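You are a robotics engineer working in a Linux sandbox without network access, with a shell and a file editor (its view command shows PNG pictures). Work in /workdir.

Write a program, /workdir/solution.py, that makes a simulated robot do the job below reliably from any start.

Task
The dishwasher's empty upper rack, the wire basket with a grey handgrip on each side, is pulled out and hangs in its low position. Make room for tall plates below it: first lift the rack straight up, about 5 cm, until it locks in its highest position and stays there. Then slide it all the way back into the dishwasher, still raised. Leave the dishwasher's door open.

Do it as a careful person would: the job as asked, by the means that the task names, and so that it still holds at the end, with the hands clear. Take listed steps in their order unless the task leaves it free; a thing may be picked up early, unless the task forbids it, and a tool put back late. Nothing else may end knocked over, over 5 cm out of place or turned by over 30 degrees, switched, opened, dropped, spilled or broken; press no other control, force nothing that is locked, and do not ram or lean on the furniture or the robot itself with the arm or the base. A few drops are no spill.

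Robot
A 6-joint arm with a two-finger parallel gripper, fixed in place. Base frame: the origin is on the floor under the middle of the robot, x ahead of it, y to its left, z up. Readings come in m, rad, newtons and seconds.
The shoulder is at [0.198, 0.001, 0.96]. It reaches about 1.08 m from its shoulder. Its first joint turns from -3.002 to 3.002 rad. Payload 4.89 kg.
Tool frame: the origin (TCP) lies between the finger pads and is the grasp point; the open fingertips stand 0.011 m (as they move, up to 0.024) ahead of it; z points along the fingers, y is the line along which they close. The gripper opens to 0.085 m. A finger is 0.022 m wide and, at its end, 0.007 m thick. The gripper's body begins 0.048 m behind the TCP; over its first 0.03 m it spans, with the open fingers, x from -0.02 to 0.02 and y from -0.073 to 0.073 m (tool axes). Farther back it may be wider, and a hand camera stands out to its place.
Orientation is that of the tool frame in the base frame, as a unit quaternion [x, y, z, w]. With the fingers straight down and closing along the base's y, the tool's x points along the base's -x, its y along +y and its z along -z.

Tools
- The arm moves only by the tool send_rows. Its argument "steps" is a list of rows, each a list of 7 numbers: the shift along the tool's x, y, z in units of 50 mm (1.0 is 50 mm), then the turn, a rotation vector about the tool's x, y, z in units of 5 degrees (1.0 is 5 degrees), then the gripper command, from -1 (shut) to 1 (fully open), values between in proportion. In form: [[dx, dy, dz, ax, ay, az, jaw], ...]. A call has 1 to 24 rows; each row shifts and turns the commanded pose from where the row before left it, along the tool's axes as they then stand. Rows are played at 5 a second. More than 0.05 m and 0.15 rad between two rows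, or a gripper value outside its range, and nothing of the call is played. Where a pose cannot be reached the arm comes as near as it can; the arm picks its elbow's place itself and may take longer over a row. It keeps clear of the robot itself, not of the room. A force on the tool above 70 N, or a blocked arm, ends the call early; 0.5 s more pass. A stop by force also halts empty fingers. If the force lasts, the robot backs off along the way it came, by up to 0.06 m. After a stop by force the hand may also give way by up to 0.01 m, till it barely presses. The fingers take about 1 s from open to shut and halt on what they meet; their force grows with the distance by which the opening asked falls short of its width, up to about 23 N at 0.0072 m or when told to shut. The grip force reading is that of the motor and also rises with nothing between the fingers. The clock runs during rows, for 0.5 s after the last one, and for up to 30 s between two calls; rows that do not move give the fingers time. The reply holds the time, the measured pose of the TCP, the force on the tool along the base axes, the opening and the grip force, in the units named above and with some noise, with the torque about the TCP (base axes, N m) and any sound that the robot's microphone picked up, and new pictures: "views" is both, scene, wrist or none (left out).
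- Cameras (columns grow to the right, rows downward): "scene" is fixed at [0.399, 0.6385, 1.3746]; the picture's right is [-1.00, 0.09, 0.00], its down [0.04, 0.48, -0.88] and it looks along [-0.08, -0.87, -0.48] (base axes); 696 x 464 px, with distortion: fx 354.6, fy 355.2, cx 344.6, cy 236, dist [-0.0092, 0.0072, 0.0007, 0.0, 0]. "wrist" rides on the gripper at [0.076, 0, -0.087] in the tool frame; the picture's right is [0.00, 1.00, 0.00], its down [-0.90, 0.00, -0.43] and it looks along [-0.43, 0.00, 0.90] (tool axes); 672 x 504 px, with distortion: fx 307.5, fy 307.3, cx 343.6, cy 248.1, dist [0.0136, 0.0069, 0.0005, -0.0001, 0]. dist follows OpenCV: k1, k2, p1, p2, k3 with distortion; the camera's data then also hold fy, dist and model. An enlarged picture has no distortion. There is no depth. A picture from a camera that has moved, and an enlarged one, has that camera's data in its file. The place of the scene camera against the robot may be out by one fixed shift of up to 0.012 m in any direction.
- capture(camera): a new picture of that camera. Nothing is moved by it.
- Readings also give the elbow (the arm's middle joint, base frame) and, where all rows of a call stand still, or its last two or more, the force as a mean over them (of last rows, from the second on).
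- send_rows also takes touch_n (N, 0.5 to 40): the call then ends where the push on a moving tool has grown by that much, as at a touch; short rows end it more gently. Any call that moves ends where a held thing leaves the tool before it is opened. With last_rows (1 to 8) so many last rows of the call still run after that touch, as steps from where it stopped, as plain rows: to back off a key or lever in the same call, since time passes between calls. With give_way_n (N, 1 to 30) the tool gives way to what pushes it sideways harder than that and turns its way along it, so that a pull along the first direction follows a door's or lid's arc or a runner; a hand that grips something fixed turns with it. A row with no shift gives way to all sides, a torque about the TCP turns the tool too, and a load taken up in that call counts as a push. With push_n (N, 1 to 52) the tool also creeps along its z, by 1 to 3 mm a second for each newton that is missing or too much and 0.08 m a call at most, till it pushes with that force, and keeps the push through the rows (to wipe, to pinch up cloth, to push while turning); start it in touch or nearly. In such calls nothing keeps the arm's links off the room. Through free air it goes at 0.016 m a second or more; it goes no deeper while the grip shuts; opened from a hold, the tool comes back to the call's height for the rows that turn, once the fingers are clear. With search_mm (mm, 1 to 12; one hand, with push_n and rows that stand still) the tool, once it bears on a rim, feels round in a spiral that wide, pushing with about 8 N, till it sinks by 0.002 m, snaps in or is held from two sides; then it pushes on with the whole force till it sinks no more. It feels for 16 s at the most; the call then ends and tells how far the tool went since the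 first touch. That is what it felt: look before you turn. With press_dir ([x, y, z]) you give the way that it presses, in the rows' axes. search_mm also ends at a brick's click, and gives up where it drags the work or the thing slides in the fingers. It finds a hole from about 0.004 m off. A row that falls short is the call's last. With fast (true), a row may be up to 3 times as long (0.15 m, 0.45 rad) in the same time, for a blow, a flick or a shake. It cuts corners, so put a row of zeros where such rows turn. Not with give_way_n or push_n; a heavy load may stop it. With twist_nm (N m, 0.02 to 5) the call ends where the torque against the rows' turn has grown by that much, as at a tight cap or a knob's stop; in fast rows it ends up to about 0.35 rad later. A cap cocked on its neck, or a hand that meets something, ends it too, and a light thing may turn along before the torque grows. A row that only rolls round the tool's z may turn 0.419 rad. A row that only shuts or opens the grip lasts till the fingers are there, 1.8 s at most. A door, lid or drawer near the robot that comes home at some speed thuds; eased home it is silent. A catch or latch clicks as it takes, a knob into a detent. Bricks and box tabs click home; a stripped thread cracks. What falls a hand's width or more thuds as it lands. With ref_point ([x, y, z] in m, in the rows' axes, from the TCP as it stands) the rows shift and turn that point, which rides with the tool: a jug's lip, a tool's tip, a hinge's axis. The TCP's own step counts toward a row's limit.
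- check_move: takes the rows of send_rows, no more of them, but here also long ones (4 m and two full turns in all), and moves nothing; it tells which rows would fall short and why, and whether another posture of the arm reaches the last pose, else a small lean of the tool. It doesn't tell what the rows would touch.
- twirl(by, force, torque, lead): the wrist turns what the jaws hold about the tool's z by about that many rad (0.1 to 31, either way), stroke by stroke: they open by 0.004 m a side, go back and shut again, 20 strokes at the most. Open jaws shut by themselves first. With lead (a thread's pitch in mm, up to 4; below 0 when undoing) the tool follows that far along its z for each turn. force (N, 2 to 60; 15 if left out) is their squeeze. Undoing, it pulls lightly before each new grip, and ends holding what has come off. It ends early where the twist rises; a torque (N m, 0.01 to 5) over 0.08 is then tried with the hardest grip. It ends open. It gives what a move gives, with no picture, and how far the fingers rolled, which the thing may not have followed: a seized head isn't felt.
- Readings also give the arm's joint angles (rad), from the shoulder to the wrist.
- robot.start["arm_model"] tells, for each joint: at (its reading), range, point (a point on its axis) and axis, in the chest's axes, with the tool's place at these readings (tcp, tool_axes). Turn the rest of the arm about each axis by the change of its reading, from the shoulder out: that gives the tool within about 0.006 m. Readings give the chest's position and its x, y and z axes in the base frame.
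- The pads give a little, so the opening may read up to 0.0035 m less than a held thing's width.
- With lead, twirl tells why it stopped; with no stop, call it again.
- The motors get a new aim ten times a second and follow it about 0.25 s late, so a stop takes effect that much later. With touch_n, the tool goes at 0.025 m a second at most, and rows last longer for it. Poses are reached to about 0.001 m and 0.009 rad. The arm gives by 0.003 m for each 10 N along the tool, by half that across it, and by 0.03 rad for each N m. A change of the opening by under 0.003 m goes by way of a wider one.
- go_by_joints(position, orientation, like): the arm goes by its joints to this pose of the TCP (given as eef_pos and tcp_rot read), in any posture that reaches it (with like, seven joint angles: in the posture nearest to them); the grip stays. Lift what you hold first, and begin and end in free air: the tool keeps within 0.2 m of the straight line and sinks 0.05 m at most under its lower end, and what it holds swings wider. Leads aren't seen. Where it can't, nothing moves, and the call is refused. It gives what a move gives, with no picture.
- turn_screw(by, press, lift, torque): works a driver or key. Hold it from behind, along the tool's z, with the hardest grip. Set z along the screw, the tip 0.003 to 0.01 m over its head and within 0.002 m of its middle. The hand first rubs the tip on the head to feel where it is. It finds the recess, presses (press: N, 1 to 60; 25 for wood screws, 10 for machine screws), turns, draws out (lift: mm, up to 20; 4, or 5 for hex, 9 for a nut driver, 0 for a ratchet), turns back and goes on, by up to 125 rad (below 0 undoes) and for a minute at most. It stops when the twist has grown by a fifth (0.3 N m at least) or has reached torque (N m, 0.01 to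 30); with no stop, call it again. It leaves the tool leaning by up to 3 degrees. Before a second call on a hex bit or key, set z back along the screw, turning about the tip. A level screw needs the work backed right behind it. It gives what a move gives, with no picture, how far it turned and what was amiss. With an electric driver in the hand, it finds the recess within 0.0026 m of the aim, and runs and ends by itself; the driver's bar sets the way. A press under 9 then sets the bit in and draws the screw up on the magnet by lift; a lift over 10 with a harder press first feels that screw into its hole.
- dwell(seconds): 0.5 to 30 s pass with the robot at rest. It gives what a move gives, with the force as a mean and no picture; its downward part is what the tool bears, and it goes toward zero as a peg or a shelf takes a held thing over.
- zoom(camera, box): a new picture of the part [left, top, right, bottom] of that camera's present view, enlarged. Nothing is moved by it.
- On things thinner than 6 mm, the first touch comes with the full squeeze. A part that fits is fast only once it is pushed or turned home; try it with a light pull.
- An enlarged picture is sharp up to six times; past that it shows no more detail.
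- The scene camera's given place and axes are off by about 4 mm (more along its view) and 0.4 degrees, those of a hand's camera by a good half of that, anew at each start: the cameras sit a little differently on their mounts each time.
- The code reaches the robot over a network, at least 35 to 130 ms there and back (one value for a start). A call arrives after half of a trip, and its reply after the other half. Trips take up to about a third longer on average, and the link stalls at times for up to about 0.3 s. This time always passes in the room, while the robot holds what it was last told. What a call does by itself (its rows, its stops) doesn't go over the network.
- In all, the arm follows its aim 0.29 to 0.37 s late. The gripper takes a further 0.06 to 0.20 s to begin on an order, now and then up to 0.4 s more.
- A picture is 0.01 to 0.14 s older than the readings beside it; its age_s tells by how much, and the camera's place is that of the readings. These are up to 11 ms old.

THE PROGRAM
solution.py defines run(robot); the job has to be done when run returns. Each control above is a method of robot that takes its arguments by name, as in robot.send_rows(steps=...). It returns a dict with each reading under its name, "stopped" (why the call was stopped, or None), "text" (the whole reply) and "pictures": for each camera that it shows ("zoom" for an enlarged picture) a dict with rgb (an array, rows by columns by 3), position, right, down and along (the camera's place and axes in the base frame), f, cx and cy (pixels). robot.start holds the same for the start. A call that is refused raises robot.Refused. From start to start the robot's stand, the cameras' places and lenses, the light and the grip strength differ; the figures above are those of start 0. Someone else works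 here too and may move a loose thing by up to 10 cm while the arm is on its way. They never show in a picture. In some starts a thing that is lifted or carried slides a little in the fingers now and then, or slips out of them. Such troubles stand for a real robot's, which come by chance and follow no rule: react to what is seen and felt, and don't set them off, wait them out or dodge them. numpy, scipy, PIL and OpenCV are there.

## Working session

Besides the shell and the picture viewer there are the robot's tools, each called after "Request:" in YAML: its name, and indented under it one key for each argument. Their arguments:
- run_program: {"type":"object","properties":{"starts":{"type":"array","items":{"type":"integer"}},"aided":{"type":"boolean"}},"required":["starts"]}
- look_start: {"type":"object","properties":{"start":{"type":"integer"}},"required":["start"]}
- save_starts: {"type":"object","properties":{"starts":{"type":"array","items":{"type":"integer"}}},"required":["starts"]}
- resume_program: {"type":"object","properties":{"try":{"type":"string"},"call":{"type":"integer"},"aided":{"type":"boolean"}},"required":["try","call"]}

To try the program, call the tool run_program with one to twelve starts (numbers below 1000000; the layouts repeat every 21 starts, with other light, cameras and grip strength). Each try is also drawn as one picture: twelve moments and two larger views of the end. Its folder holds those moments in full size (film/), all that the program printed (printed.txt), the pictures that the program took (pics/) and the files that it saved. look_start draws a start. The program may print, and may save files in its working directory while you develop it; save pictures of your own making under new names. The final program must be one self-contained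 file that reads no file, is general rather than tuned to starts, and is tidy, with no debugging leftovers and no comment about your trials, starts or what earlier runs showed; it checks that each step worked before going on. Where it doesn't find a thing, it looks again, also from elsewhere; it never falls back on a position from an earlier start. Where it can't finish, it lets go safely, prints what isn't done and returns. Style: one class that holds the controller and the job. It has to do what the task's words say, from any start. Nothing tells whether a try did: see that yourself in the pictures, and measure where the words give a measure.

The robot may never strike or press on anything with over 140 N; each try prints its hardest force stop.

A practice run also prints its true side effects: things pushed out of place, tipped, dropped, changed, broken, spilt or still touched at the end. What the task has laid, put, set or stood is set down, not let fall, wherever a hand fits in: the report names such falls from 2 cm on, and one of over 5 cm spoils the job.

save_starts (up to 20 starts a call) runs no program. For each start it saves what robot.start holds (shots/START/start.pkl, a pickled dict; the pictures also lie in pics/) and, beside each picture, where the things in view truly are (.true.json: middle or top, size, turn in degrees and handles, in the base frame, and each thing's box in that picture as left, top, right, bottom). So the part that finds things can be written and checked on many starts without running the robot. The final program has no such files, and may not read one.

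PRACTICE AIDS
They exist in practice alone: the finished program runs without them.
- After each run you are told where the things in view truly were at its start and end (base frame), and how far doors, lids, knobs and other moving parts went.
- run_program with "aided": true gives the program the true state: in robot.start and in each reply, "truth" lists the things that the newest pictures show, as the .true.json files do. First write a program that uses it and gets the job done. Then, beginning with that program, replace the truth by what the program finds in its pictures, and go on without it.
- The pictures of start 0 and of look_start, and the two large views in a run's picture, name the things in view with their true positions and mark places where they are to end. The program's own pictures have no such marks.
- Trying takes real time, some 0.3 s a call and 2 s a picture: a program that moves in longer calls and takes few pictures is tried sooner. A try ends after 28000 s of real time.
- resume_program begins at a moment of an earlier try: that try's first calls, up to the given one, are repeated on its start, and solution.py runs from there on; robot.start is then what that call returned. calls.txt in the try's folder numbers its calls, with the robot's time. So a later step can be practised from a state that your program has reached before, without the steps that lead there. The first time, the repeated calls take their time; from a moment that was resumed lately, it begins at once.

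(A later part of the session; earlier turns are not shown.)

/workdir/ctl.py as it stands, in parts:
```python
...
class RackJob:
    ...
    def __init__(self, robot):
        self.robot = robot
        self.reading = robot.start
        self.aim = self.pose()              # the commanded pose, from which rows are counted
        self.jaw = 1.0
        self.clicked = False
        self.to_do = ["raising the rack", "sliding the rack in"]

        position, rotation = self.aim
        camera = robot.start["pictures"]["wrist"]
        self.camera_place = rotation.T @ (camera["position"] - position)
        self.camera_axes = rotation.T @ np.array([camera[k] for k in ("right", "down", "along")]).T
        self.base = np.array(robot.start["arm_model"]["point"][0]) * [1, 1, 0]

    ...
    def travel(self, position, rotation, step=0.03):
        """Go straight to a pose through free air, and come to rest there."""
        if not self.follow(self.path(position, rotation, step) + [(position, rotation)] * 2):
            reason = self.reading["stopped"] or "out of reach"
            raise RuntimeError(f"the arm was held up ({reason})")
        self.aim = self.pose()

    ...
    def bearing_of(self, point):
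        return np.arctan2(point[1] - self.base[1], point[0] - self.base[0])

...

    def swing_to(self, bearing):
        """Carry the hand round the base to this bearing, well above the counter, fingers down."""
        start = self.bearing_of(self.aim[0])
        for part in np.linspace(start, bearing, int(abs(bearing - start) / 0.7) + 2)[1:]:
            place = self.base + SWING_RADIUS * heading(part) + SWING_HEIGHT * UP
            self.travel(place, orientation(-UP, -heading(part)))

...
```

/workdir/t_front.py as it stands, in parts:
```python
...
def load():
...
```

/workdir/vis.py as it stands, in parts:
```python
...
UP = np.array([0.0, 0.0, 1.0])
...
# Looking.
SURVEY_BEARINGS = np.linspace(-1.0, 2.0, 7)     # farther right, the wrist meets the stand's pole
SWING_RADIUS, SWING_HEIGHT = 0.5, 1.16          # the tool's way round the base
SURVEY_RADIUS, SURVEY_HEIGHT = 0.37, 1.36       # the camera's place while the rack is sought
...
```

```bash
cd /workdir && cat $(ls -d runs/*_start777782 | tail -1)/log.txt; python -c "
import pickle;print(pickle.load(open('shots/777782/start.pkl','rb'))['text'])"
```

```text
1 send n11  t1.2 p[-0.0095, -0.4708, 0.982] f[-0.9, 0.2, 0.3] op0.0854 gf0.0 ["out of reach, approached as far as the arm can: row 3 (row 3: the arm would meet the robot's body; short by 0.016 m and 0.0 rad)"]
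2 send n9 15 t5.1 p[-0.0082, -0.471, 1.0628] f[0.8, 0.1, -0.3] op0.0854 gf0.1 []
time: 0.0
eef_pos: [-0.009, -0.4709, 0.9176]
tcp_rot: [0.0, 1.0, 0.0, 0.0]
contact_force: [-0.4, 0.2, -0.6]
moment: [-0.03, -0.04, 0.02]
opening: 0.0854
grip_force: 0.1
joint angles: [-2.002, 0.082, 0.0, 2.098, 2.178, 1.571, -2.002]
elbow: [0.0498, -0.0351, 1.3862]
chest position: [0.0002, 0.0, 0.96]
chest axes: [[1.0, 0.0002, 0.0], [-0.0002, 1.0, 0.0], [0.0, 0.0, 1.0]]
```

View /workdir/runs/022_start777782/film.png

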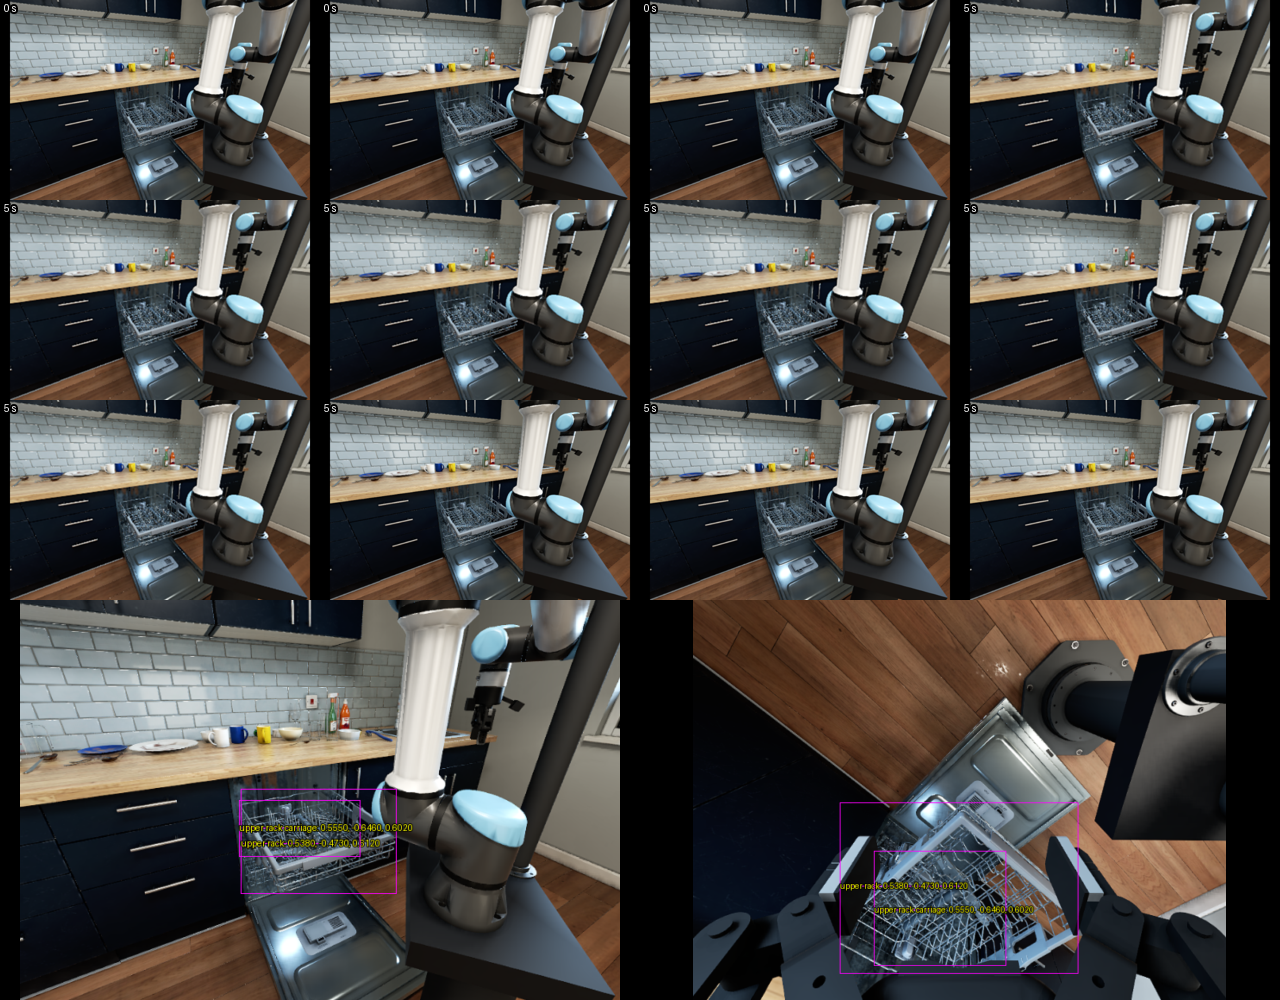

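```bash
cd /workdir && python - <<'EOF'
s=open('ctl.py').read()
old='''        position, rotation = self.aim
        self.travel(position + UP * max(0.0, SWING_HEIGHT - position[2]), rotation)
        for bearing in sorted(SURVEY_BEARINGS, key=lambda b: abs(b - self.bearing_of(position))):
'''
new='''        self.turn_from_pole()
        start = self.bearing_of(self.aim[0])
        for bearing in sorted(SURVEY_BEARINGS, key=lambda bearing: abs(bearing - start)):
'''
assert old in s
s=s.replace(old,new)
s=s.replace('''    def swing_to(self, bearing):
''','''    def turn_from_pole(self):
        """If the arm is close beside the stand's pole, turn all of it towards the front."""
        position, rotation = self.aim
        angle = BESIDE_POLE - self.bearing_of(position)
        if angle > 0:
            turn = Rotation.from_rotvec(angle * UP).as_matrix()
            self.travel(self.base + turn @ (position - self.base), turn @ rotation)

    def swing_to(self, bearing):
''')
open('ctl.py','w').write(s)
v=open('vis.py').read()
v=v.replace('''SURVEY_BEARINGS = np.linspace(-1.0, 2.0, 7)     # farther right, the wrist meets the stand's pole
''','''BESIDE_POLE = -1.25                             # right of this bearing the arm has little room
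SURVEY_BEARINGS = np.linspace(-1.0, 2.0, 7)
''')
open('vis.py','w').write(v)
EOF
cat vis.py ctl.py > solution.py; python -c "import solution"
```

```text
(no output)
```

Request:
save_starts:
  starts: [302,305,308,311,314,317,320,323,326,329,332,335,338,341,344,347,350,353,356,359]

```text
shots/302: start.pkl, pics/000_scene.true.json, pics/000_wrist.true.json
shots/305: start.pkl, pics/000_scene.true.json, pics/000_wrist.true.json
shots/308: start.pkl, pics/000_scene.true.json, pics/000_wrist.true.json
shots/311: start.pkl, pics/000_scene.true.json, pics/000_wrist.true.json
shots/314: start.pkl, pics/000_scene.true.json, pics/000_wrist.true.json
shots/317: start.pkl, pics/000_scene.true.json, pics/000_wrist.true.json
shots/320: start.pkl, pics/000_scene.true.json, pics/000_wrist.true.json
shots/323: start.pkl, pics/000_scene.true.json, pics/000_wrist.true.json
shots/326: start.pkl, pics/000_scene.true.json, pics/000_wrist.true.json
shots/329: start.pkl, pics/000_scene.true.json, pics/000_wrist.true.json
shots/332: start.pkl, pics/000_scene.true.json, pics/000_wrist.true.json
shots/335: start.pkl, pics/000_scene.true.json, pics/000_wrist.true.json
shots/338: start.pkl, pics/000_scene.true.json, pics/000_wrist.true.json
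shots/341: start.pkl, pics/000_scene.true.json, pics/000_wrist.true.json
shots/344: start.pkl, pics/000_scene.true.json, pics/000_wrist.true.json
shots/347: start.pkl, pics/000_scene.true.json, pics/000_wrist.true.json
shots/350: start.pkl, pics/000_scene.true.json, pics/000_wrist.true.json
shots/353: start.pkl, pics/000_scene.true.json, pics/000_wrist.true.json
shots/356: start.pkl, pics/000_scene.true.json, pics/000_wrist.true.json
shots/359: start.pkl, pics/000_scene.true.json, pics/000_wrist.true.json
```

Request:
save_starts:
  starts: [362,365,368,371,374,377,380,383,386,389,392,395,398,401,404,407,410,413,416,419]

```text
shots/362: start.pkl, pics/000_scene.true.json, pics/000_wrist.true.json
shots/365: start.pkl, pics/000_scene.true.json, pics/000_wrist.true.json
shots/368: start.pkl, pics/000_scene.true.json, pics/000_wrist.true.json
shots/371: start.pkl, pics/000_scene.true.json, pics/000_wrist.true.json
shots/374: start.pkl, pics/000_scene.true.json, pics/000_wrist.true.json
shots/377: start.pkl, pics/000_scene.true.json, pics/000_wrist.true.json
shots/380: start.pkl, pics/000_scene.true.json, pics/000_wrist.true.json
shots/383: start.pkl, pics/000_scene.true.json, pics/000_wrist.true.json
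shots/386: start.pkl, pics/000_scene.true.json, pics/000_wrist.true.json
shots/389: start.pkl, pics/000_scene.true.json, pics/000_wrist.true.json
shots/392: start.pkl, pics/000_scene.true.json, pics/000_wrist.true.json
shots/395: start.pkl, pics/000_scene.true.json, pics/000_wrist.true.json
shots/398: start.pkl, pics/000_scene.true.json, pics/000_wrist.true.json
shots/401: start.pkl, pics/000_scene.true.json, pics/000_wrist.true.json
shots/404: start.pkl, pics/000_scene.true.json, pics/000_wrist.true.json
shots/407: start.pkl, pics/000_scene.true.json, pics/000_wrist.true.json
shots/410: start.pkl, pics/000_scene.true.json, pics/000_wrist.true.json
shots/413: start.pkl, pics/000_scene.true.json, pics/000_wrist.true.json
shots/416: start.pkl, pics/000_scene.true.json, pics/000_wrist.true.json
shots/419: start.pkl, pics/000_scene.true.json, pics/000_wrist.true.json
```

Request:
save_starts:
  starts: [301,304,307,310,313,316,319,322,325,328,331,334,337,340,343,346,349,352,355,358]

```text
shots/301: start.pkl, pics/000_scene.true.json, pics/000_wrist.true.json
shots/304: start.pkl, pics/000_scene.true.json, pics/000_wrist.true.json
shots/307: start.pkl, pics/000_scene.true.json, pics/000_wrist.true.json
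shots/310: start.pkl, pics/000_scene.true.json, pics/000_wrist.true.json
shots/313: start.pkl, pics/000_scene.true.json, pics/000_wrist.true.json
shots/316: start.pkl, pics/000_scene.true.json, pics/000_wrist.true.json
shots/319: start.pkl, pics/000_scene.true.json, pics/000_wrist.true.json
shots/322: start.pkl, pics/000_scene.true.json, pics/000_wrist.true.json
shots/325: start.pkl, pics/000_scene.true.json, pics/000_wrist.true.json
shots/328: start.pkl, pics/000_scene.true.json, pics/000_wrist.true.json
shots/331: start.pkl, pics/000_scene.true.json, pics/000_wrist.true.json
shots/334: start.pkl, pics/000_scene.true.json, pics/000_wrist.true.json
shots/337: start.pkl, pics/000_scene.true.json, pics/000_wrist.true.json
shots/340: start.pkl, pics/000_scene.true.json, pics/000_wrist.true.json
shots/343: start.pkl, pics/000_scene.true.json, pics/000_wrist.true.json
shots/346: start.pkl, pics/000_scene.true.json, pics/000_wrist.true.json
shots/349: start.pkl, pics/000_scene.true.json, pics/000_wrist.true.json
shots/352: start.pkl, pics/000_scene.true.json, pics/000_wrist.true.json
shots/355: start.pkl, pics/000_scene.true.json, pics/000_wrist.true.json
shots/358: start.pkl, pics/000_scene.true.json, pics/000_wrist.true.json
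```

```bash
cd /workdir && python - <<'EOF'
import pickle,glob,numpy as np
L=[]
for d in glob.glob('shots/*'):
    s=int(d.split('/')[1]); S=pickle.load(open(d+'/start.pkl','rb')); p=np.array(S['eef_pos'])-[0.06,0,0]
    L.append((s,'ACB'[s%3],round(np.degrees(np.arctan2(p[1],p[0]))),round(float(np.hypot(*p[:2])),2),round(float(p[2]),2),S['joint angles'][0],S['tcp_rot']))
print(len(L),{tuple(np.round(l[6],1).tolist()) for l in L})
print('right',[l[:6] for l in sorted(L,key=lambda l:l[5])[:8]])
print('left',[l[:6] for l in sorted(L,key=lambda l:-l[5])[:4]])
print('near',[l[:6] for l in sorted(L,key=lambda l:l[3])[:8]])
print('far',[l[:6] for l in sorted(L,key=lambda l:-l[3])[:4]])
print('low',[l[:6] for l in sorted(L,key=lambda l:l[4])[:3]])
EOF
```

```text
125 {(0.0, 1.0, 0.0, 0.0)}
right [(777782, 'B', -98, 0.48, 0.92, -2.002), (302, 'B', -101, 0.57, 0.97, -2.002), (398, 'B', -99, 0.65, 0.91, -1.934), (230, 'B', -95, 0.5, 0.88, -1.929), (11, 'B', -94, 0.57, 0.87, -1.876), (200, 'B', -94, 0.6, 0.9, -1.876), (227, 'B', -94, 0.6, 0.92, -1.859), (236, 'B', -94, 0.65, 0.96, -1.843)]
left [(1, 'C', 97, 0.59, 0.95, 1.463), (232, 'C', 97, 0.57, 0.97, 1.459), (220, 'C', 95, 0.46, 0.97, 1.368), (223, 'C', 92, 0.55, 0.94, 1.356)]
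near [(395, 'B', -16, 0.38, 0.91, -0.642), (225, 'A', 4, 0.39, 0.97, -0.279), (207, 'A', -28, 0.39, 0.89, -0.838), (203, 'B', -8, 0.39, 0.95, -0.485), (214, 'C', 52, 0.39, 0.9, 0.557), (401, 'B', -12, 0.4, 0.91, -0.552), (334, 'C', 55, 0.4, 0.87, 0.613), (377, 'B', -52, 0.41, 0.96, -1.246)]
far [(398, 'B', -99, 0.65, 0.91, -1.934), (236, 'B', -94, 0.65, 0.96, -1.843), (7, 'C', 78, 0.62, 0.95, 1.134), (368, 'B', -91, 0.61, 0.92, -1.819)]
low [(365, 'B', -73, 0.6, 0.86, -1.492), (204, 'A', -59, 0.48, 0.86, -1.316), (14, 'B', -89, 0.53, 0.86, -1.805)]
```

Request:
run_program:
  starts: [777782,302,398,220,334,395]

```text
start 777782: the program ran to its end; ended at 99 s after 36 calls; force stops 0; side effects: none; picture: runs/028_start777782/film.png
truly, at the start (base frame, m): upper rack middle [0.538, -0.473, 0.612], slid to 0.055 (shut 0.0, open 0.055); upper rack carriage middle [0.555, -0.646, 0.602], slid to 0.505 (shut 0.0, open 0.505)
truly, at the end (base frame, m): upper rack middle [0.895, -0.83, 0.667], slid to 0.0004 (shut 0.0, open 0.055); upper rack carriage middle [0.912, -1.003, 0.602], slid to -0.0 (shut 0.0, open 0.505)
truly, parts that move: upper rack slides from 0 (shut) to 55 (open) mm: 55 at the start, 0.4 to 55 on the way, 0.4 at the end; upper rack carriage slides from 0 (shut) to 505 (open) mm: 505 at the start, -0 to 505 on the way, -0 at the end; right rack release button slides from 0 (shut) to 3 (open) mm: -0 at the start, -0 to -0 on the way, -0 at the end; right folding tine row turns from 0 (shut) to 68 (open) degrees: 68 at the start, 68 to 68 on the way, 68 at the end; kitchen unit cupboard door turns from 0 (shut) to 94 (open) degrees: 0 at the start, 0 to 0 on the way, 0 at the end; upper spray arm turns from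 0 (shut) to 360 (open) degrees: 0 at the start, 0 to 0 on the way, 0 at the end; telescopic rail slides from 0 (shut) to 252 (open) mm: 252.5 at the start, -0 to 252.5 on the way, -0 at the end; left folding tine row turns from 0 (shut) to 68 (open) degrees: 0 at the start, 0 to 0 on the way, 0 at the end
The rack stands 55 mm higher than at first.
The rack went in by 501 mm, to its end stop.
Done: the rack is locked in its highest position and is all the way in.

start 302: the program ran to its end; ended at 99 s after 36 calls; force stops 0; side effects: none; picture: runs/028_start302/film.png
truly, at the start (base frame, m): upper rack middle [0.538, -0.473, 0.612], slid to 0.055 (shut 0.0, open 0.055); upper rack carriage middle [0.555, -0.646, 0.602], slid to 0.505 (shut 0.0, open 0.505)
truly, at the end (base frame, m): upper rack middle [0.895, -0.83, 0.667], slid to 0.0004 (shut 0.0, open 0.055); upper rack carriage middle [0.912, -1.003, 0.602], slid to -0.0 (shut 0.0, open 0.505)
truly, parts that move: upper rack slides from 0 (shut) to 55 (open) mm: 55 at the start, 0 to 55 on the way, 0.4 at the end; upper rack carriage slides from 0 (shut) to 505 (open) mm: 505 at the start, -0 to 505 on the way, -0 at the end; right rack release button slides from 0 (shut) to 3 (open) mm: -0 at the start, -0 to -0 on the way, -0 at the end; right folding tine row turns from 0 (shut) to 68 (open) degrees: 68 at the start, 68 to 68 on the way, 68 at the end; kitchen unit cupboard door turns from 0 (shut) to 94 (open) degrees: 0 at the start, 0 to 0 on the way, 0 at the end; upper spray arm turns from 0 (shut) to 360 (open) degrees: 0 at the start, 0 to 0 on the way, 0 at the end; telescopic rail slides from 0 (shut) to 252 (open) mm: 252.5 at the start, -0 to 252.5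 on the way, -0 at the end; left folding tine row turns from 0 (shut) to 68 (open) degrees: 0 at the start, 0 to 0 on the way, 0 at the end
The rack stands 55 mm higher than at first.
The rack went in by 500 mm, to its end stop.
Done: the rack is locked in its highest position and is all the way in.

start 398: the program ran to its end; ended at 97 s after 36 calls; force stops 0; side effects: none; picture: runs/028_start398/film.png
truly, at the start (base frame, m): upper rack middle [0.537, -0.474, 0.612], slid to 0.055 (shut 0.0, open 0.055); upper rack carriage middle [0.555, -0.646, 0.602], slid to 0.505 (shut 0.0, open 0.505)
truly, at the end (base frame, m): upper rack middle [0.895, -0.831, 0.667], slid to 0.0004 (shut 0.0, open 0.055); upper rack carriage middle [0.912, -1.003, 0.602], slid to -0.0 (shut 0.0, open 0.505)
truly, parts that move: upper rack slides from 0 (shut) to 55 (open) mm: 55 at the start, 0.4 to 55 on the way, 0.4 at the end; upper rack carriage slides from 0 (shut) to 505 (open) mm: 505 at the start, -0 to 505 on the way, -0 at the end; right rack release button slides from 0 (shut) to 3 (open) mm: -0 at the start, -0 to -0 on the way, -0 at the end; right folding tine row turns from 0 (shut) to 68 (open) degrees: 68 at the start, 68 to 68 on the way, 68 at the end; kitchen unit cupboard door turns from 0 (shut) to 94 (open) degrees: 0 at the start, 0 to 0 on the way, 0 at the end; upper spray arm turns from 0 (shut) to 360 (open) degrees: 0 at the start, 0 to 0 on the way, 0 at the end; telescopic rail slides from 0 (shut) to 252 (open) mm: 252.5 at the start, -0 to 252.5 on the way, -0 at the end; left folding tine row turns from 0 (shut) to 68 (open) degrees: 0 at the start, 0 to 0 on the way, 0 at the end
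The rack stands 55 mm higher than at first.
The rack went in by 501 mm, to its end stop.
Done: the rack is locked in its highest position and is all the way in.

start 220: the program ran to its end; ended at 95 s after 33 calls; force stops 0; side effects: none; picture: runs/028_start220/film.png
truly, at the start (base frame, m): upper rack middle [0.403, 0.608, 0.612], slid to 0.055 (shut 0.0, open 0.055); upper rack carriage middle [0.575, 0.625, 0.602], slid to 0.505 (shut 0.0, open 0.505)
truly, at the end (base frame, m): upper rack middle [0.76, 0.965, 0.667], slid to 0.0004 (shut 0.0, open 0.055); upper rack carriage middle [0.932, 0.982, 0.602], slid to -0.0 (shut 0.0, open 0.505)
truly, parts that move: upper rack slides from 0 (shut) to 55 (open) mm: 55 at the start, 0.4 to 55 on the way, 0.4 at the end; upper rack carriage slides from 0 (shut) to 505 (open) mm: 505 at the start, -0 to 505 on the way, -0 at the end; right rack release button slides from 0 (shut) to 3 (open) mm: -0 at the start, -0 to -0 on the way, -0 at the end; right folding tine row turns from 0 (shut) to 68 (open) degrees: 68 at the start, 68 to 68 on the way, 68 at the end; kitchen unit cupboard door turns from 0 (shut) to 94 (open) degrees: 0 at the start, 0 to 0 on the way, 0 at the end; upper spray arm turns from 0 (shut) to 360 (open) degrees: 0 at the start, 0 to 0 on the way, 0 at the end; left folding tine row turns from 0 (shut) to 68 (open) degrees: 0 at the start, 0 to 0 on the way, 0 at the end; telescopic rail slides from 0 (shut) to 252 (open) mm: 252.5 at the start, -0 to 252.5 on the way, -0 at the end
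The rack stands 55 mm higher than at first.
The rack went in by 503 mm, to its end stop.
Done: the rack is locked in its highest position and is all the way in.

start 334: the program ran to its end; ended at 94 s after 33 calls; force stops 0; side effects: none; picture: runs/028_start334/film.png
truly, at the start (base frame, m): upper rack middle [0.403, 0.608, 0.612], slid to 0.055 (shut 0.0, open 0.055); upper rack carriage middle [0.575, 0.625, 0.602], slid to 0.505 (shut 0.0, open 0.505); right rack release button middle [0.595, 0.452, 0.685], slid to -0.0 (shut 0.0, open 0.003)
truly, at the end (base frame, m): upper rack middle [0.76, 0.965, 0.667], slid to 0.0004 (shut 0.0, open 0.055); upper rack carriage middle [0.932, 0.982, 0.602], slid to -0.0 (shut 0.0, open 0.505)
truly, parts that move: upper rack slides from 0 (shut) to 55 (open) mm: 55 at the start, 0.4 to 55 on the way, 0.4 at the end; upper rack carriage slides from 0 (shut) to 505 (open) mm: 505 at the start, -0 to 505 on the way, -0 at the end; right rack release button slides from 0 (shut) to 3 (open) mm: -0 at the start, -0 to -0 on the way, -0 at the end; right folding tine row turns from 0 (shut) to 68 (open) degrees: 68 at the start, 68 to 68 on the way, 68 at the end; kitchen unit cupboard door turns from 0 (shut) to 94 (open) degrees: 0 at the start, 0 to 0 on the way, 0 at the end; upper spray arm turns from 0 (shut) to 360 (open) degrees: 0 at the start, 0 to 0 on the way, -0 at the end; left folding tine row turns from 0 (shut) to 68 (open) degrees: 0 at the start, 0 to 0 on the way, 0 at the end; telescopic rail slides from 0 (shut) to 252 (open) mm: 252.5 at the start, -0 to 252.5 on the way, -0 at the end
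The rack stands 55 mm higher than at first.
The rack went in by 504 mm, to its end stop.
Done: the rack is locked in its highest position and is all the way in.

start 395: the program ran to its end; ended at 95 s after 33 calls; force stops 0; side effects: none; picture: runs/028_start395/film.png
truly, at the start (base frame, m): upper rack middle [0.538, -0.473, 0.612], slid to 0.055 (shut 0.0, open 0.055); upper rack carriage middle [0.555, -0.646, 0.602], slid to 0.505 (shut 0.0, open 0.505); left rack release button middle [0.739, -0.307, 0.685], slid to -0.0 (shut 0.0, open 0.003)
truly, at the end (base frame, m): upper rack middle [0.895, -0.83, 0.667], slid to 0.0004 (shut 0.0, open 0.055); upper rack carriage middle [0.912, -1.003, 0.602], slid to -0.0 (shut 0.0, open 0.505)
truly, parts that move: upper rack slides from 0 (shut) to 55 (open) mm: 55 at the start, 0 to 55 on the way, 0.4 at the end; upper rack carriage slides from 0 (shut) to 505 (open) mm: 505 at the start, -0 to 505 on the way, -0 at the end; left rack release button slides from 0 (shut) to 3 (open) mm: -0 at the start, -0 to -0 on the way, -0 at the end; right rack release button slides from 0 (shut) to 3 (open) mm: -0 at the start, -0 to -0 on the way, -0 at the end; right folding tine row turns from 0 (shut) to 68 (open) degrees: 68 at the start, 68 to 68 on the way, 68 at the end; kitchen unit cupboard door turns from 0 (shut) to 94 (open) degrees: 0 at the start, 0 to 0 on the way, 0 at the end; upper spray arm turns from 0 (shut) to 360 (open) degrees: 0 at the start, 0 to 0 on the way, 0 at the end; left folding tine row turns from 0 (shut) to 68 (open) degrees: 0 at the start, 0 to 0 on the way, 0 at the end
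The rack stands 54 mm higher than at first.
The rack went in by 504 mm, to its end stop.
Done: the rack is locked in its highest position and is all the way in.
```

View /workdir/runs/028_start777782/film.png

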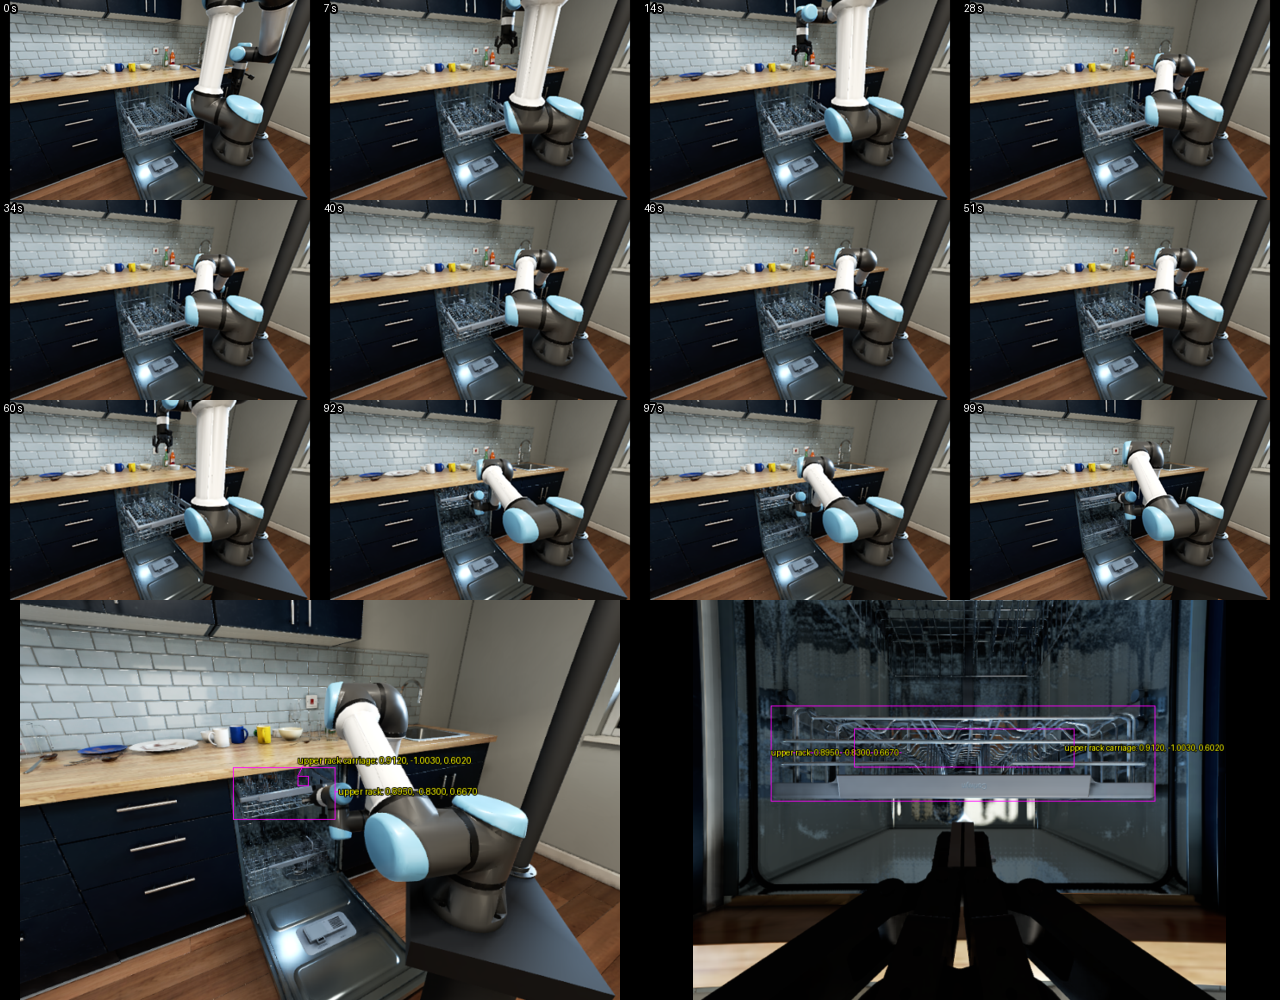

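Request:
run_program:
  starts: [5100,16201,38402,49503,61604,172705,283806,394907,506008,617109,728210,939311]

```text
start 5100: the program ran to its end; ended at 92 s after 31 calls; force stops 0; side effects: none; picture: runs/029_start5100/film.png
truly, at the start (base frame, m): upper rack middle [0.644, -0.367, 0.612], slid to 0.055 (shut 0.0, open 0.055); upper rack carriage middle [0.661, -0.54, 0.602], slid to 0.505 (shut 0.0, open 0.505); right rack release button middle [0.487, -0.56, 0.685], slid to -0.0 (shut 0.0, open 0.003); left rack release button middle [0.846, -0.201, 0.685], slid to -0.0 (shut 0.0, open 0.003); upper spray arm middle [0.667, -0.383, 0.511], turned to 0.0 degrees (shut 0.0, open 360.0)
truly, at the end (base frame, m): upper rack middle [1.001, -0.724, 0.667], slid to 0.0004 (shut 0.0, open 0.055); upper rack carriage middle [1.018, -0.897, 0.602], slid to -0.0 (shut 0.0, open 0.505)
truly, parts that move: upper rack slides from 0 (shut) to 55 (open) mm: 55 at the start, 0.4 to 55 on the way, 0.4 at the end; upper rack carriage slides from 0 (shut) to 505 (open) mm: 505 at the start, -0 to 505 on the way, -0 at the end; right rack release button slides from 0 (shut) to 3 (open) mm: -0 at the start, -0 to -0 on the way, -0 at the end; left rack release button slides from 0 (shut) to 3 (open) mm: -0 at the start, -0 to -0 on the way, -0 at the end; upper spray arm turns from 0 (shut) to 360 (open) degrees: 0 at the start, 0 to 0 on the way, -0 at the end; right folding tine row turns from 0 (shut) to 68 (open) degrees: 68 at the start, 68 to 68 on the way, 68 at the end; kitchen unit cupboard door turns from 0 (shut) to 94 (open) degrees: 0 at the start, 0 to 0 on the way, 0 at the end; left folding tine row turns from 0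 (shut) to 68 (open) degrees: 0 at the start, 0 to 0 on the way, 0 at the end
The rack stands 54 mm higher than at first.
The rack went in by 505 mm, to its end stop.
Done: the rack is locked in its highest position and is all the way in.

start 16201: the program ran to its end; ended at 95 s after 35 calls; force stops 0; side effects: none; picture: runs/029_start16201/film.png
truly, at the start (base frame, m): upper rack middle [0.403, 0.608, 0.612], slid to 0.055 (shut 0.0, open 0.055); upper rack carriage middle [0.575, 0.625, 0.602], slid to 0.505 (shut 0.0, open 0.505); right rack release button middle [0.595, 0.452, 0.685], slid to -0.0 (shut 0.0, open 0.003); right folding tine row middle [0.583, 0.592, 0.58], turned to 68.0 degrees (shut 0.0, open 68.0)
truly, at the end (base frame, m): upper rack middle [0.76, 0.965, 0.667], slid to 0.0004 (shut 0.0, open 0.055); upper rack carriage middle [0.932, 0.982, 0.602], slid to -0.0 (shut 0.0, open 0.505)
truly, parts that move: upper rack slides from 0 (shut) to 55 (open) mm: 55 at the start, 0.4 to 55 on the way, 0.4 at the end; upper rack carriage slides from 0 (shut) to 505 (open) mm: 505 at the start, -0 to 505 on the way, -0 at the end; right rack release button slides from 0 (shut) to 3 (open) mm: -0 at the start, -0 to -0 on the way, -0 at the end; right folding tine row turns from 0 (shut) to 68 (open) degrees: 68 at the start, 68 to 68 on the way, 68 at the end; kitchen unit cupboard door turns from 0 (shut) to 94 (open) degrees: 0 at the start, 0 to 0 on the way, 0 at the end; upper spray arm turns from 0 (shut) to 360 (open) degrees: 0 at the start, 0 to 0 on the way, 0 at the end; left folding tine row turns from 0 (shut) to 68 (open) degrees: 0 at the start, 0 to 0 on the way, 0 at the end; telescopic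 rail slides from 0 (shut) to 252 (open) mm: 252.5 at the start, -0 to 252.5 on the way, -0 at the end
The rack stands 55 mm higher than at first.
The rack went in by 505 mm, to its end stop.
Done: the rack is locked in its highest position and is all the way in.

start 38402: the program ran to its end; ended at 101 s after 36 calls; force stops 0; side effects: none; picture: runs/029_start38402/film.png
truly, at the start (base frame, m): upper rack middle [0.538, -0.473, 0.612], slid to 0.055 (shut 0.0, open 0.055); upper rack carriage middle [0.555, -0.646, 0.602], slid to 0.505 (shut 0.0, open 0.505); right rack release button middle [0.381, -0.666, 0.685], slid to -0.0 (shut 0.0, open 0.003)
truly, at the end (base frame, m): upper rack middle [0.895, -0.83, 0.667], slid to 0.0004 (shut 0.0, open 0.055); upper rack carriage middle [0.912, -1.003, 0.602], slid to -0.0 (shut 0.0, open 0.505)
truly, parts that move: upper rack slides from 0 (shut) to 55 (open) mm: 55 at the start, 0 to 55 on the way, 0.4 at the end; upper rack carriage slides from 0 (shut) to 505 (open) mm: 505 at the start, -0 to 505 on the way, -0 at the end; right rack release button slides from 0 (shut) to 3 (open) mm: -0 at the start, -0 to -0 on the way, -0 at the end; right folding tine row turns from 0 (shut) to 68 (open) degrees: 68 at the start, 68 to 68 on the way, 68 at the end; kitchen unit cupboard door turns from 0 (shut) to 94 (open) degrees: 0 at the start, 0 to 0 on the way, 0 at the end; upper spray arm turns from 0 (shut) to 360 (open) degrees: 0 at the start, 0 to 0 on the way, 0 at the end; left folding tine row turns from 0 (shut) to 68 (open) degrees: 0 at the start, 0 to 0 on the way, 0 at the end; telescopic rail slides from 0 (shut) to 252 (open) mm: 252.5 at the start, -0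 to 252.5 on the way, -0 at the end
The rack stands 55 mm higher than at first.
The rack went in by 503 mm, to its end stop.
Done: the rack is locked in its highest position and is all the way in.

start 49503: the program ran to its end; ended at 99 s after 35 calls; force stops 0; side effects: none; picture: runs/029_start49503/film.png
truly, at the start (base frame, m): upper rack middle [0.644, -0.367, 0.612], slid to 0.055 (shut 0.0, open 0.055); upper rack carriage middle [0.661, -0.54, 0.602], slid to 0.505 (shut 0.0, open 0.505)
truly, at the end (base frame, m): upper rack middle [1.001, -0.724, 0.667], slid to 0.0004 (shut 0.0, open 0.055); upper rack carriage middle [1.018, -0.897, 0.602], slid to -0.0 (shut 0.0, open 0.505)
truly, parts that move: upper rack slides from 0 (shut) to 55 (open) mm: 55 at the start, 0.4 to 55 on the way, 0.4 at the end; upper rack carriage slides from 0 (shut) to 505 (open) mm: 505 at the start, -0 to 505 on the way, -0 at the end; right rack release button slides from 0 (shut) to 3 (open) mm: -0 at the start, -0 to -0 on the way, -0 at the end; right folding tine row turns from 0 (shut) to 68 (open) degrees: 68 at the start, 68 to 68 on the way, 68 at the end; kitchen unit cupboard door turns from 0 (shut) to 94 (open) degrees: 0 at the start, 0 to 0 on the way, 0 at the end; upper spray arm turns from 0 (shut) to 360 (open) degrees: 0 at the start, 0 to 0 on the way, 0 at the end; left folding tine row turns from 0 (shut) to 68 (open) degrees: 0 at the start, 0 to 0 on the way, 0 at the end; telescopic rail slides from 0 (shut) to 252 (open) mm: 252.5 at the start, -0 to 252.5 on the way, -0 at the end
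The rack stands 55 mm higher than at first.
The rack went in by 505 mm, to its end stop.
Done: the rack is locked in its highest position and is all the way in.

start 61604: the program ran to its end; ended at 97 s after 33 calls; force stops 0; side effects: none; picture: runs/029_start61604/film.png
truly, at the start (base frame, m): upper rack middle [0.538, -0.473, 0.612], slid to 0.055 (shut 0.0, open 0.055); upper rack carriage middle [0.555, -0.646, 0.602], slid to 0.505 (shut 0.0, open 0.505); left rack release button middle [0.739, -0.307, 0.685], slid to -0.0 (shut 0.0, open 0.003); left folding tine row middle [0.733, -0.485, 0.601], turned to 0.0 degrees (shut 0.0, open 68.0); upper spray arm middle [0.561, -0.489, 0.511], turned to 0.0 degrees (shut 0.0, open 360.0)
truly, at the end (base frame, m): upper rack middle [0.895, -0.83, 0.667], slid to 0.0004 (shut 0.0, open 0.055); upper rack carriage middle [0.912, -1.003, 0.602], slid to -0.0 (shut 0.0, open 0.505)
truly, parts that move: upper rack slides from 0 (shut) to 55 (open) mm: 55 at the start, -0 to 55 on the way, 0.4 at the end; upper rack carriage slides from 0 (shut) to 505 (open) mm: 505 at the start, -0 to 505 on the way, -0 at the end; left rack release button slides from 0 (shut) to 3 (open) mm: -0 at the start, -0 to -0 on the way, -0 at the end; left folding tine row turns from 0 (shut) to 68 (open) degrees: 0 at the start, 0 to 0 on the way, 0 at the end; upper spray arm turns from 0 (shut) to 360 (open) degrees: 0 at the start, 0 to 0 on the way, -0 at the end; right rack release button slides from 0 (shut) to 3 (open) mm: -0 at the start, -0 to -0 on the way, -0 at the end; right folding tine row turns from 0 (shut) to 68 (open) degrees: 68 at the start, 68 to 68 on the way, 68 at the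 end; kitchen unit cupboard door turns from 0 (shut) to 94 (open) degrees: 0 at the start, 0 to 0 on the way, 0 at the end
The rack stands 55 mm higher than at first.
The rack went in by 504 mm, to its end stop.
Done: the rack is locked in its highest position and is all the way in.

start 172705: the program ran to its end; ended at 97 s after 35 calls; force stops 0; side effects: none; picture: runs/029_start172705/film.png
truly, at the start (base frame, m): upper rack middle [0.403, 0.608, 0.612], slid to 0.055 (shut 0.0, open 0.055); upper rack carriage middle [0.575, 0.625, 0.602], slid to 0.505 (shut 0.0, open 0.505); right rack release button middle [0.595, 0.452, 0.685], slid to -0.0 (shut 0.0, open 0.003)
truly, at the end (base frame, m): upper rack middle [0.759, 0.966, 0.667], slid to 0.0004 (shut 0.0, open 0.055); upper rack carriage middle [0.932, 0.983, 0.602], slid to -0.0 (shut 0.0, open 0.505)
truly, parts that move: upper rack slides from 0 (shut) to 55 (open) mm: 55 at the start, 0.4 to 55 on the way, 0.4 at the end; upper rack carriage slides from 0 (shut) to 505 (open) mm: 505 at the start, -0 to 505 on the way, -0 at the end; right rack release button slides from 0 (shut) to 3 (open) mm: -0 at the start, -0 to -0 on the way, -0 at the end; right folding tine row turns from 0 (shut) to 68 (open) degrees: 68 at the start, 68 to 68 on the way, 68 at the end; kitchen unit cupboard door turns from 0 (shut) to 94 (open) degrees: 0 at the start, 0 to 0 on the way, 0 at the end; upper spray arm turns from 0 (shut) to 360 (open) degrees: 0 at the start, 0 to 0 on the way, -0 at the end; left folding tine row turns from 0 (shut) to 68 (open) degrees: 0 at the start, 0 to 0 on the way, 0 at the end; telescopic rail slides from 0 (shut) to 252 (open) mm: 252.5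 at the start, -0 to 252.5 on the way, -0 at the end
The rack stands 55 mm higher than at first.
The rack went in by 508 mm, to its end stop.
Done: the rack is locked in its highest position and is all the way in.

start 283806: the program ran to its end; ended at 94 s after 33 calls; force stops 0; side effects: none; picture: runs/029_start283806/film.png
truly, at the start (base frame, m): upper rack middle [0.644, -0.367, 0.612], slid to 0.055 (shut 0.0, open 0.055); upper rack carriage middle [0.661, -0.54, 0.602], slid to 0.505 (shut 0.0, open 0.505); left rack release button middle [0.846, -0.201, 0.685], slid to -0.0 (shut 0.0, open 0.003)
truly, at the end (base frame, m): upper rack middle [1.001, -0.724, 0.667], slid to 0.0004 (shut 0.0, open 0.055); upper rack carriage middle [1.018, -0.897, 0.602], slid to -0.0 (shut 0.0, open 0.505)
truly, parts that move: upper rack slides from 0 (shut) to 55 (open) mm: 55 at the start, 0.4 to 55 on the way, 0.4 at the end; upper rack carriage slides from 0 (shut) to 505 (open) mm: 505 at the start, -0 to 505 on the way, -0 at the end; left rack release button slides from 0 (shut) to 3 (open) mm: -0 at the start, -0 to -0 on the way, -0 at the end; right rack release button slides from 0 (shut) to 3 (open) mm: -0 at the start, -0 to -0 on the way, -0 at the end; right folding tine row turns from 0 (shut) to 68 (open) degrees: 68 at the start, 68 to 68 on the way, 68 at the end; kitchen unit cupboard door turns from 0 (shut) to 94 (open) degrees: 0 at the start, 0 to 0 on the way, 0 at the end; upper spray arm turns from 0 (shut) to 360 (open) degrees: 0 at the start, 0 to 0 on the way, -0 at the end; left folding tine row turns from 0 (shut) to 68 (open) degrees: 0 at the start, 0 to 0 on the way, 0 at the end
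The rack stands 55 mm higher than at first.
The rack went in by 505 mm, to its end stop.
Done: the rack is locked in its highest position and is all the way in.

start 394907: the program ran to its end; ended at 100 s after 35 calls; force stops 0; side effects: none; picture: runs/029_start394907/film.png
truly, at the start (base frame, m): upper rack middle [0.537, -0.474, 0.612], slid to 0.055 (shut 0.0, open 0.055); upper rack carriage middle [0.555, -0.646, 0.602], slid to 0.505 (shut 0.0, open 0.505); left rack release button middle [0.739, -0.308, 0.685], slid to -0.0 (shut 0.0, open 0.003)
truly, at the end (base frame, m): upper rack middle [0.895, -0.831, 0.667], slid to 0.0004 (shut 0.0, open 0.055); upper rack carriage middle [0.912, -1.003, 0.602], slid to -0.0 (shut 0.0, open 0.505)
truly, parts that move: upper rack slides from 0 (shut) to 55 (open) mm: 55 at the start, 0 to 55 on the way, 0.4 at the end; upper rack carriage slides from 0 (shut) to 505 (open) mm: 505 at the start, -0 to 505 on the way, -0 at the end; left rack release button slides from 0 (shut) to 3 (open) mm: -0 at the start, -0 to -0 on the way, -0 at the end; right rack release button slides from 0 (shut) to 3 (open) mm: -0 at the start, -0 to -0 on the way, -0 at the end; right folding tine row turns from 0 (shut) to 68 (open) degrees: 68 at the start, 68 to 68 on the way, 68 at the end; kitchen unit cupboard door turns from 0 (shut) to 94 (open) degrees: 0 at the start, 0 to 0 on the way, 0 at the end; upper spray arm turns from 0 (shut) to 360 (open) degrees: 0 at the start, 0 to 0 on the way, -0 at the end; telescopic rail slides from 0 (shut) to 252 (open) mm: 252.5 at the start, -0 to 252.5 on the way, -0 at the end
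The rack stands 55 mm higher than at first.
The rack went in by 505 mm, to its end stop.
Done: the rack is locked in its highest position and is all the way in.

start 506008: the program ran to its end; ended at 95 s after 33 calls; force stops 0; side effects: none; picture: runs/029_start506008/film.png
truly, at the start (base frame, m): upper rack middle [0.403, 0.608, 0.612], slid to 0.055 (shut 0.0, open 0.055); upper rack carriage middle [0.575, 0.625, 0.602], slid to 0.505 (shut 0.0, open 0.505); right rack release button middle [0.595, 0.452, 0.685], slid to -0.0 (shut 0.0, open 0.003); left rack release button middle [0.237, 0.81, 0.685], slid to -0.0 (shut 0.0, open 0.003)
truly, at the end (base frame, m): upper rack middle [0.76, 0.965, 0.667], slid to 0.0004 (shut 0.0, open 0.055); upper rack carriage middle [0.932, 0.982, 0.602], slid to -0.0 (shut 0.0, open 0.505)
truly, parts that move: upper rack slides from 0 (shut) to 55 (open) mm: 55 at the start, 0.4 to 55 on the way, 0.4 at the end; upper rack carriage slides from 0 (shut) to 505 (open) mm: 505 at the start, -0 to 505 on the way, -0 at the end; right rack release button slides from 0 (shut) to 3 (open) mm: -0 at the start, -0 to -0 on the way, -0 at the end; left rack release button slides from 0 (shut) to 3 (open) mm: -0 at the start, -0 to -0 on the way, -0 at the end; right folding tine row turns from 0 (shut) to 68 (open) degrees: 68 at the start, 68 to 68 on the way, 68 at the end; kitchen unit cupboard door turns from 0 (shut) to 94 (open) degrees: 0 at the start, 0 to 0 on the way, 0 at the end; upper spray arm turns from 0 (shut) to 360 (open) degrees: 0 at the start, 0 to 0 on the way, 0 at the end; telescopic rail slides from 0 (shut) to 252 (open) mm: 252.5 at the start, -0 to 252.5 on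 the way, -0 at the end
The rack stands 54 mm higher than at first.
The rack went in by 505 mm, to its end stop.
Done: the rack is locked in its highest position and is all the way in.

start 617109: the program ran to its end; ended at 95 s after 35 calls; force stops 0; side effects: none; picture: runs/029_start617109/film.png
truly, at the start (base frame, m): upper rack middle [0.644, -0.367, 0.612], slid to 0.055 (shut 0.0, open 0.055); upper rack carriage middle [0.661, -0.54, 0.602], slid to 0.505 (shut 0.0, open 0.505); right rack release button middle [0.487, -0.56, 0.685], slid to -0.0 (shut 0.0, open 0.003)
truly, at the end (base frame, m): upper rack middle [1.001, -0.725, 0.667], slid to 0.0004 (shut 0.0, open 0.055); upper rack carriage middle [1.018, -0.897, 0.602], slid to -0.0 (shut 0.0, open 0.505)
truly, parts that move: upper rack slides from 0 (shut) to 55 (open) mm: 55 at the start, 0 to 55 on the way, 0.4 at the end; upper rack carriage slides from 0 (shut) to 505 (open) mm: 505 at the start, -0 to 505 on the way, -0 at the end; right rack release button slides from 0 (shut) to 3 (open) mm: -0 at the start, -0 to -0 on the way, -0 at the end; right folding tine row turns from 0 (shut) to 68 (open) degrees: 68 at the start, 68 to 68 on the way, 68 at the end; kitchen unit cupboard door turns from 0 (shut) to 94 (open) degrees: 0 at the start, 0 to 0 on the way, 0 at the end; upper spray arm turns from 0 (shut) to 360 (open) degrees: 0 at the start, 0 to 0 on the way, -0 at the end; left folding tine row turns from 0 (shut) to 68 (open) degrees: 0 at the start, 0 to 0 on the way, 0 at the end; telescopic rail slides from 0 (shut) to 252 (open) mm: 252.5 at the start, -0 to 252.5 on the way, -0 at the end
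The rack stands 55 mm higher than at first.
The rack went in by 507 mm, to its end stop.
Done: the rack is locked in its highest position and is all the way in.

start 728210: the program ran to its end; ended at 102 s after 34 calls; force stops 0; side effects: none; picture: runs/029_start728210/film.png
truly, at the start (base frame, m): upper rack middle [0.537, -0.474, 0.612], slid to 0.055 (shut 0.0, open 0.055); upper rack carriage middle [0.555, -0.646, 0.602], slid to 0.505 (shut 0.0, open 0.505)
truly, at the end (base frame, m): upper rack middle [0.895, -0.831, 0.667], slid to 0.0004 (shut 0.0, open 0.055); upper rack carriage middle [0.912, -1.003, 0.602], slid to -0.0 (shut 0.0, open 0.505)
truly, parts that move: upper rack slides from 0 (shut) to 55 (open) mm: 55 at the start, 0.4 to 55 on the way, 0.4 at the end; upper rack carriage slides from 0 (shut) to 505 (open) mm: 505 at the start, -0 to 505 on the way, -0 at the end; right rack release button slides from 0 (shut) to 3 (open) mm: -0 at the start, -0 to -0 on the way, -0 at the end; right folding tine row turns from 0 (shut) to 68 (open) degrees: 68 at the start, 68 to 68 on the way, 68 at the end; kitchen unit cupboard door turns from 0 (shut) to 94 (open) degrees: 0 at the start, 0 to 0 on the way, 0 at the end; upper spray arm turns from 0 (shut) to 360 (open) degrees: 0 at the start, 0 to 0 on the way, 0 at the end; left folding tine row turns from 0 (shut) to 68 (open) degrees: 0 at the start, 0 to 0 on the way, 0 at the end; telescopic rail slides from 0 (shut) to 252 (open) mm: 252.5 at the start, -0 to 252.5 on the way, -0 at the end
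The rack stands 54 mm higher than at first.
The rack went in by 504 mm, to its end stop.
Done: the rack is locked in its highest position and is all the way in.

start 939311: the program ran to its end; ended at 99 s after 33 calls; force stops 0; side effects: none; picture: runs/029_start939311/film.png
truly, at the start (base frame, m): upper rack middle [0.538, -0.473, 0.612], slid to 0.055 (shut 0.0, open 0.055); upper rack carriage middle [0.555, -0.646, 0.602], slid to 0.505 (shut 0.0, open 0.505); left rack release button middle [0.739, -0.307, 0.685], slid to -0.0 (shut 0.0, open 0.003)
truly, at the end (base frame, m): upper rack middle [0.895, -0.83, 0.667], slid to 0.0004 (shut 0.0, open 0.055); upper rack carriage middle [0.912, -1.003, 0.602], slid to -0.0 (shut 0.0, open 0.505)
truly, parts that move: upper rack slides from 0 (shut) to 55 (open) mm: 55 at the start, 0.4 to 55 on the way, 0.4 at the end; upper rack carriage slides from 0 (shut) to 505 (open) mm: 505 at the start, -0 to 505 on the way, -0 at the end; left rack release button slides from 0 (shut) to 3 (open) mm: -0 at the start, -0 to -0 on the way, -0 at the end; right rack release button slides from 0 (shut) to 3 (open) mm: -0 at the start, -0 to -0 on the way, -0 at the end; right folding tine row turns from 0 (shut) to 68 (open) degrees: 68 at the start, 68 to 68 on the way, 68 at the end; kitchen unit cupboard door turns from 0 (shut) to 94 (open) degrees: 0 at the start, 0 to 0 on the way, 0 at the end; upper spray arm turns from 0 (shut) to 360 (open) degrees: 0 at the start, 0 to 0 on the way, -0 at the end; telescopic rail slides from 0 (shut) to 252 (open) mm: 252.5 at the start, -0 to 252.5 on the way, -0 at the end
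The rack stands 55 mm higher than at first.
The rack went in by 502 mm, to its end stop.
Done: the rack is locked in its highest position and is all the way in.
```

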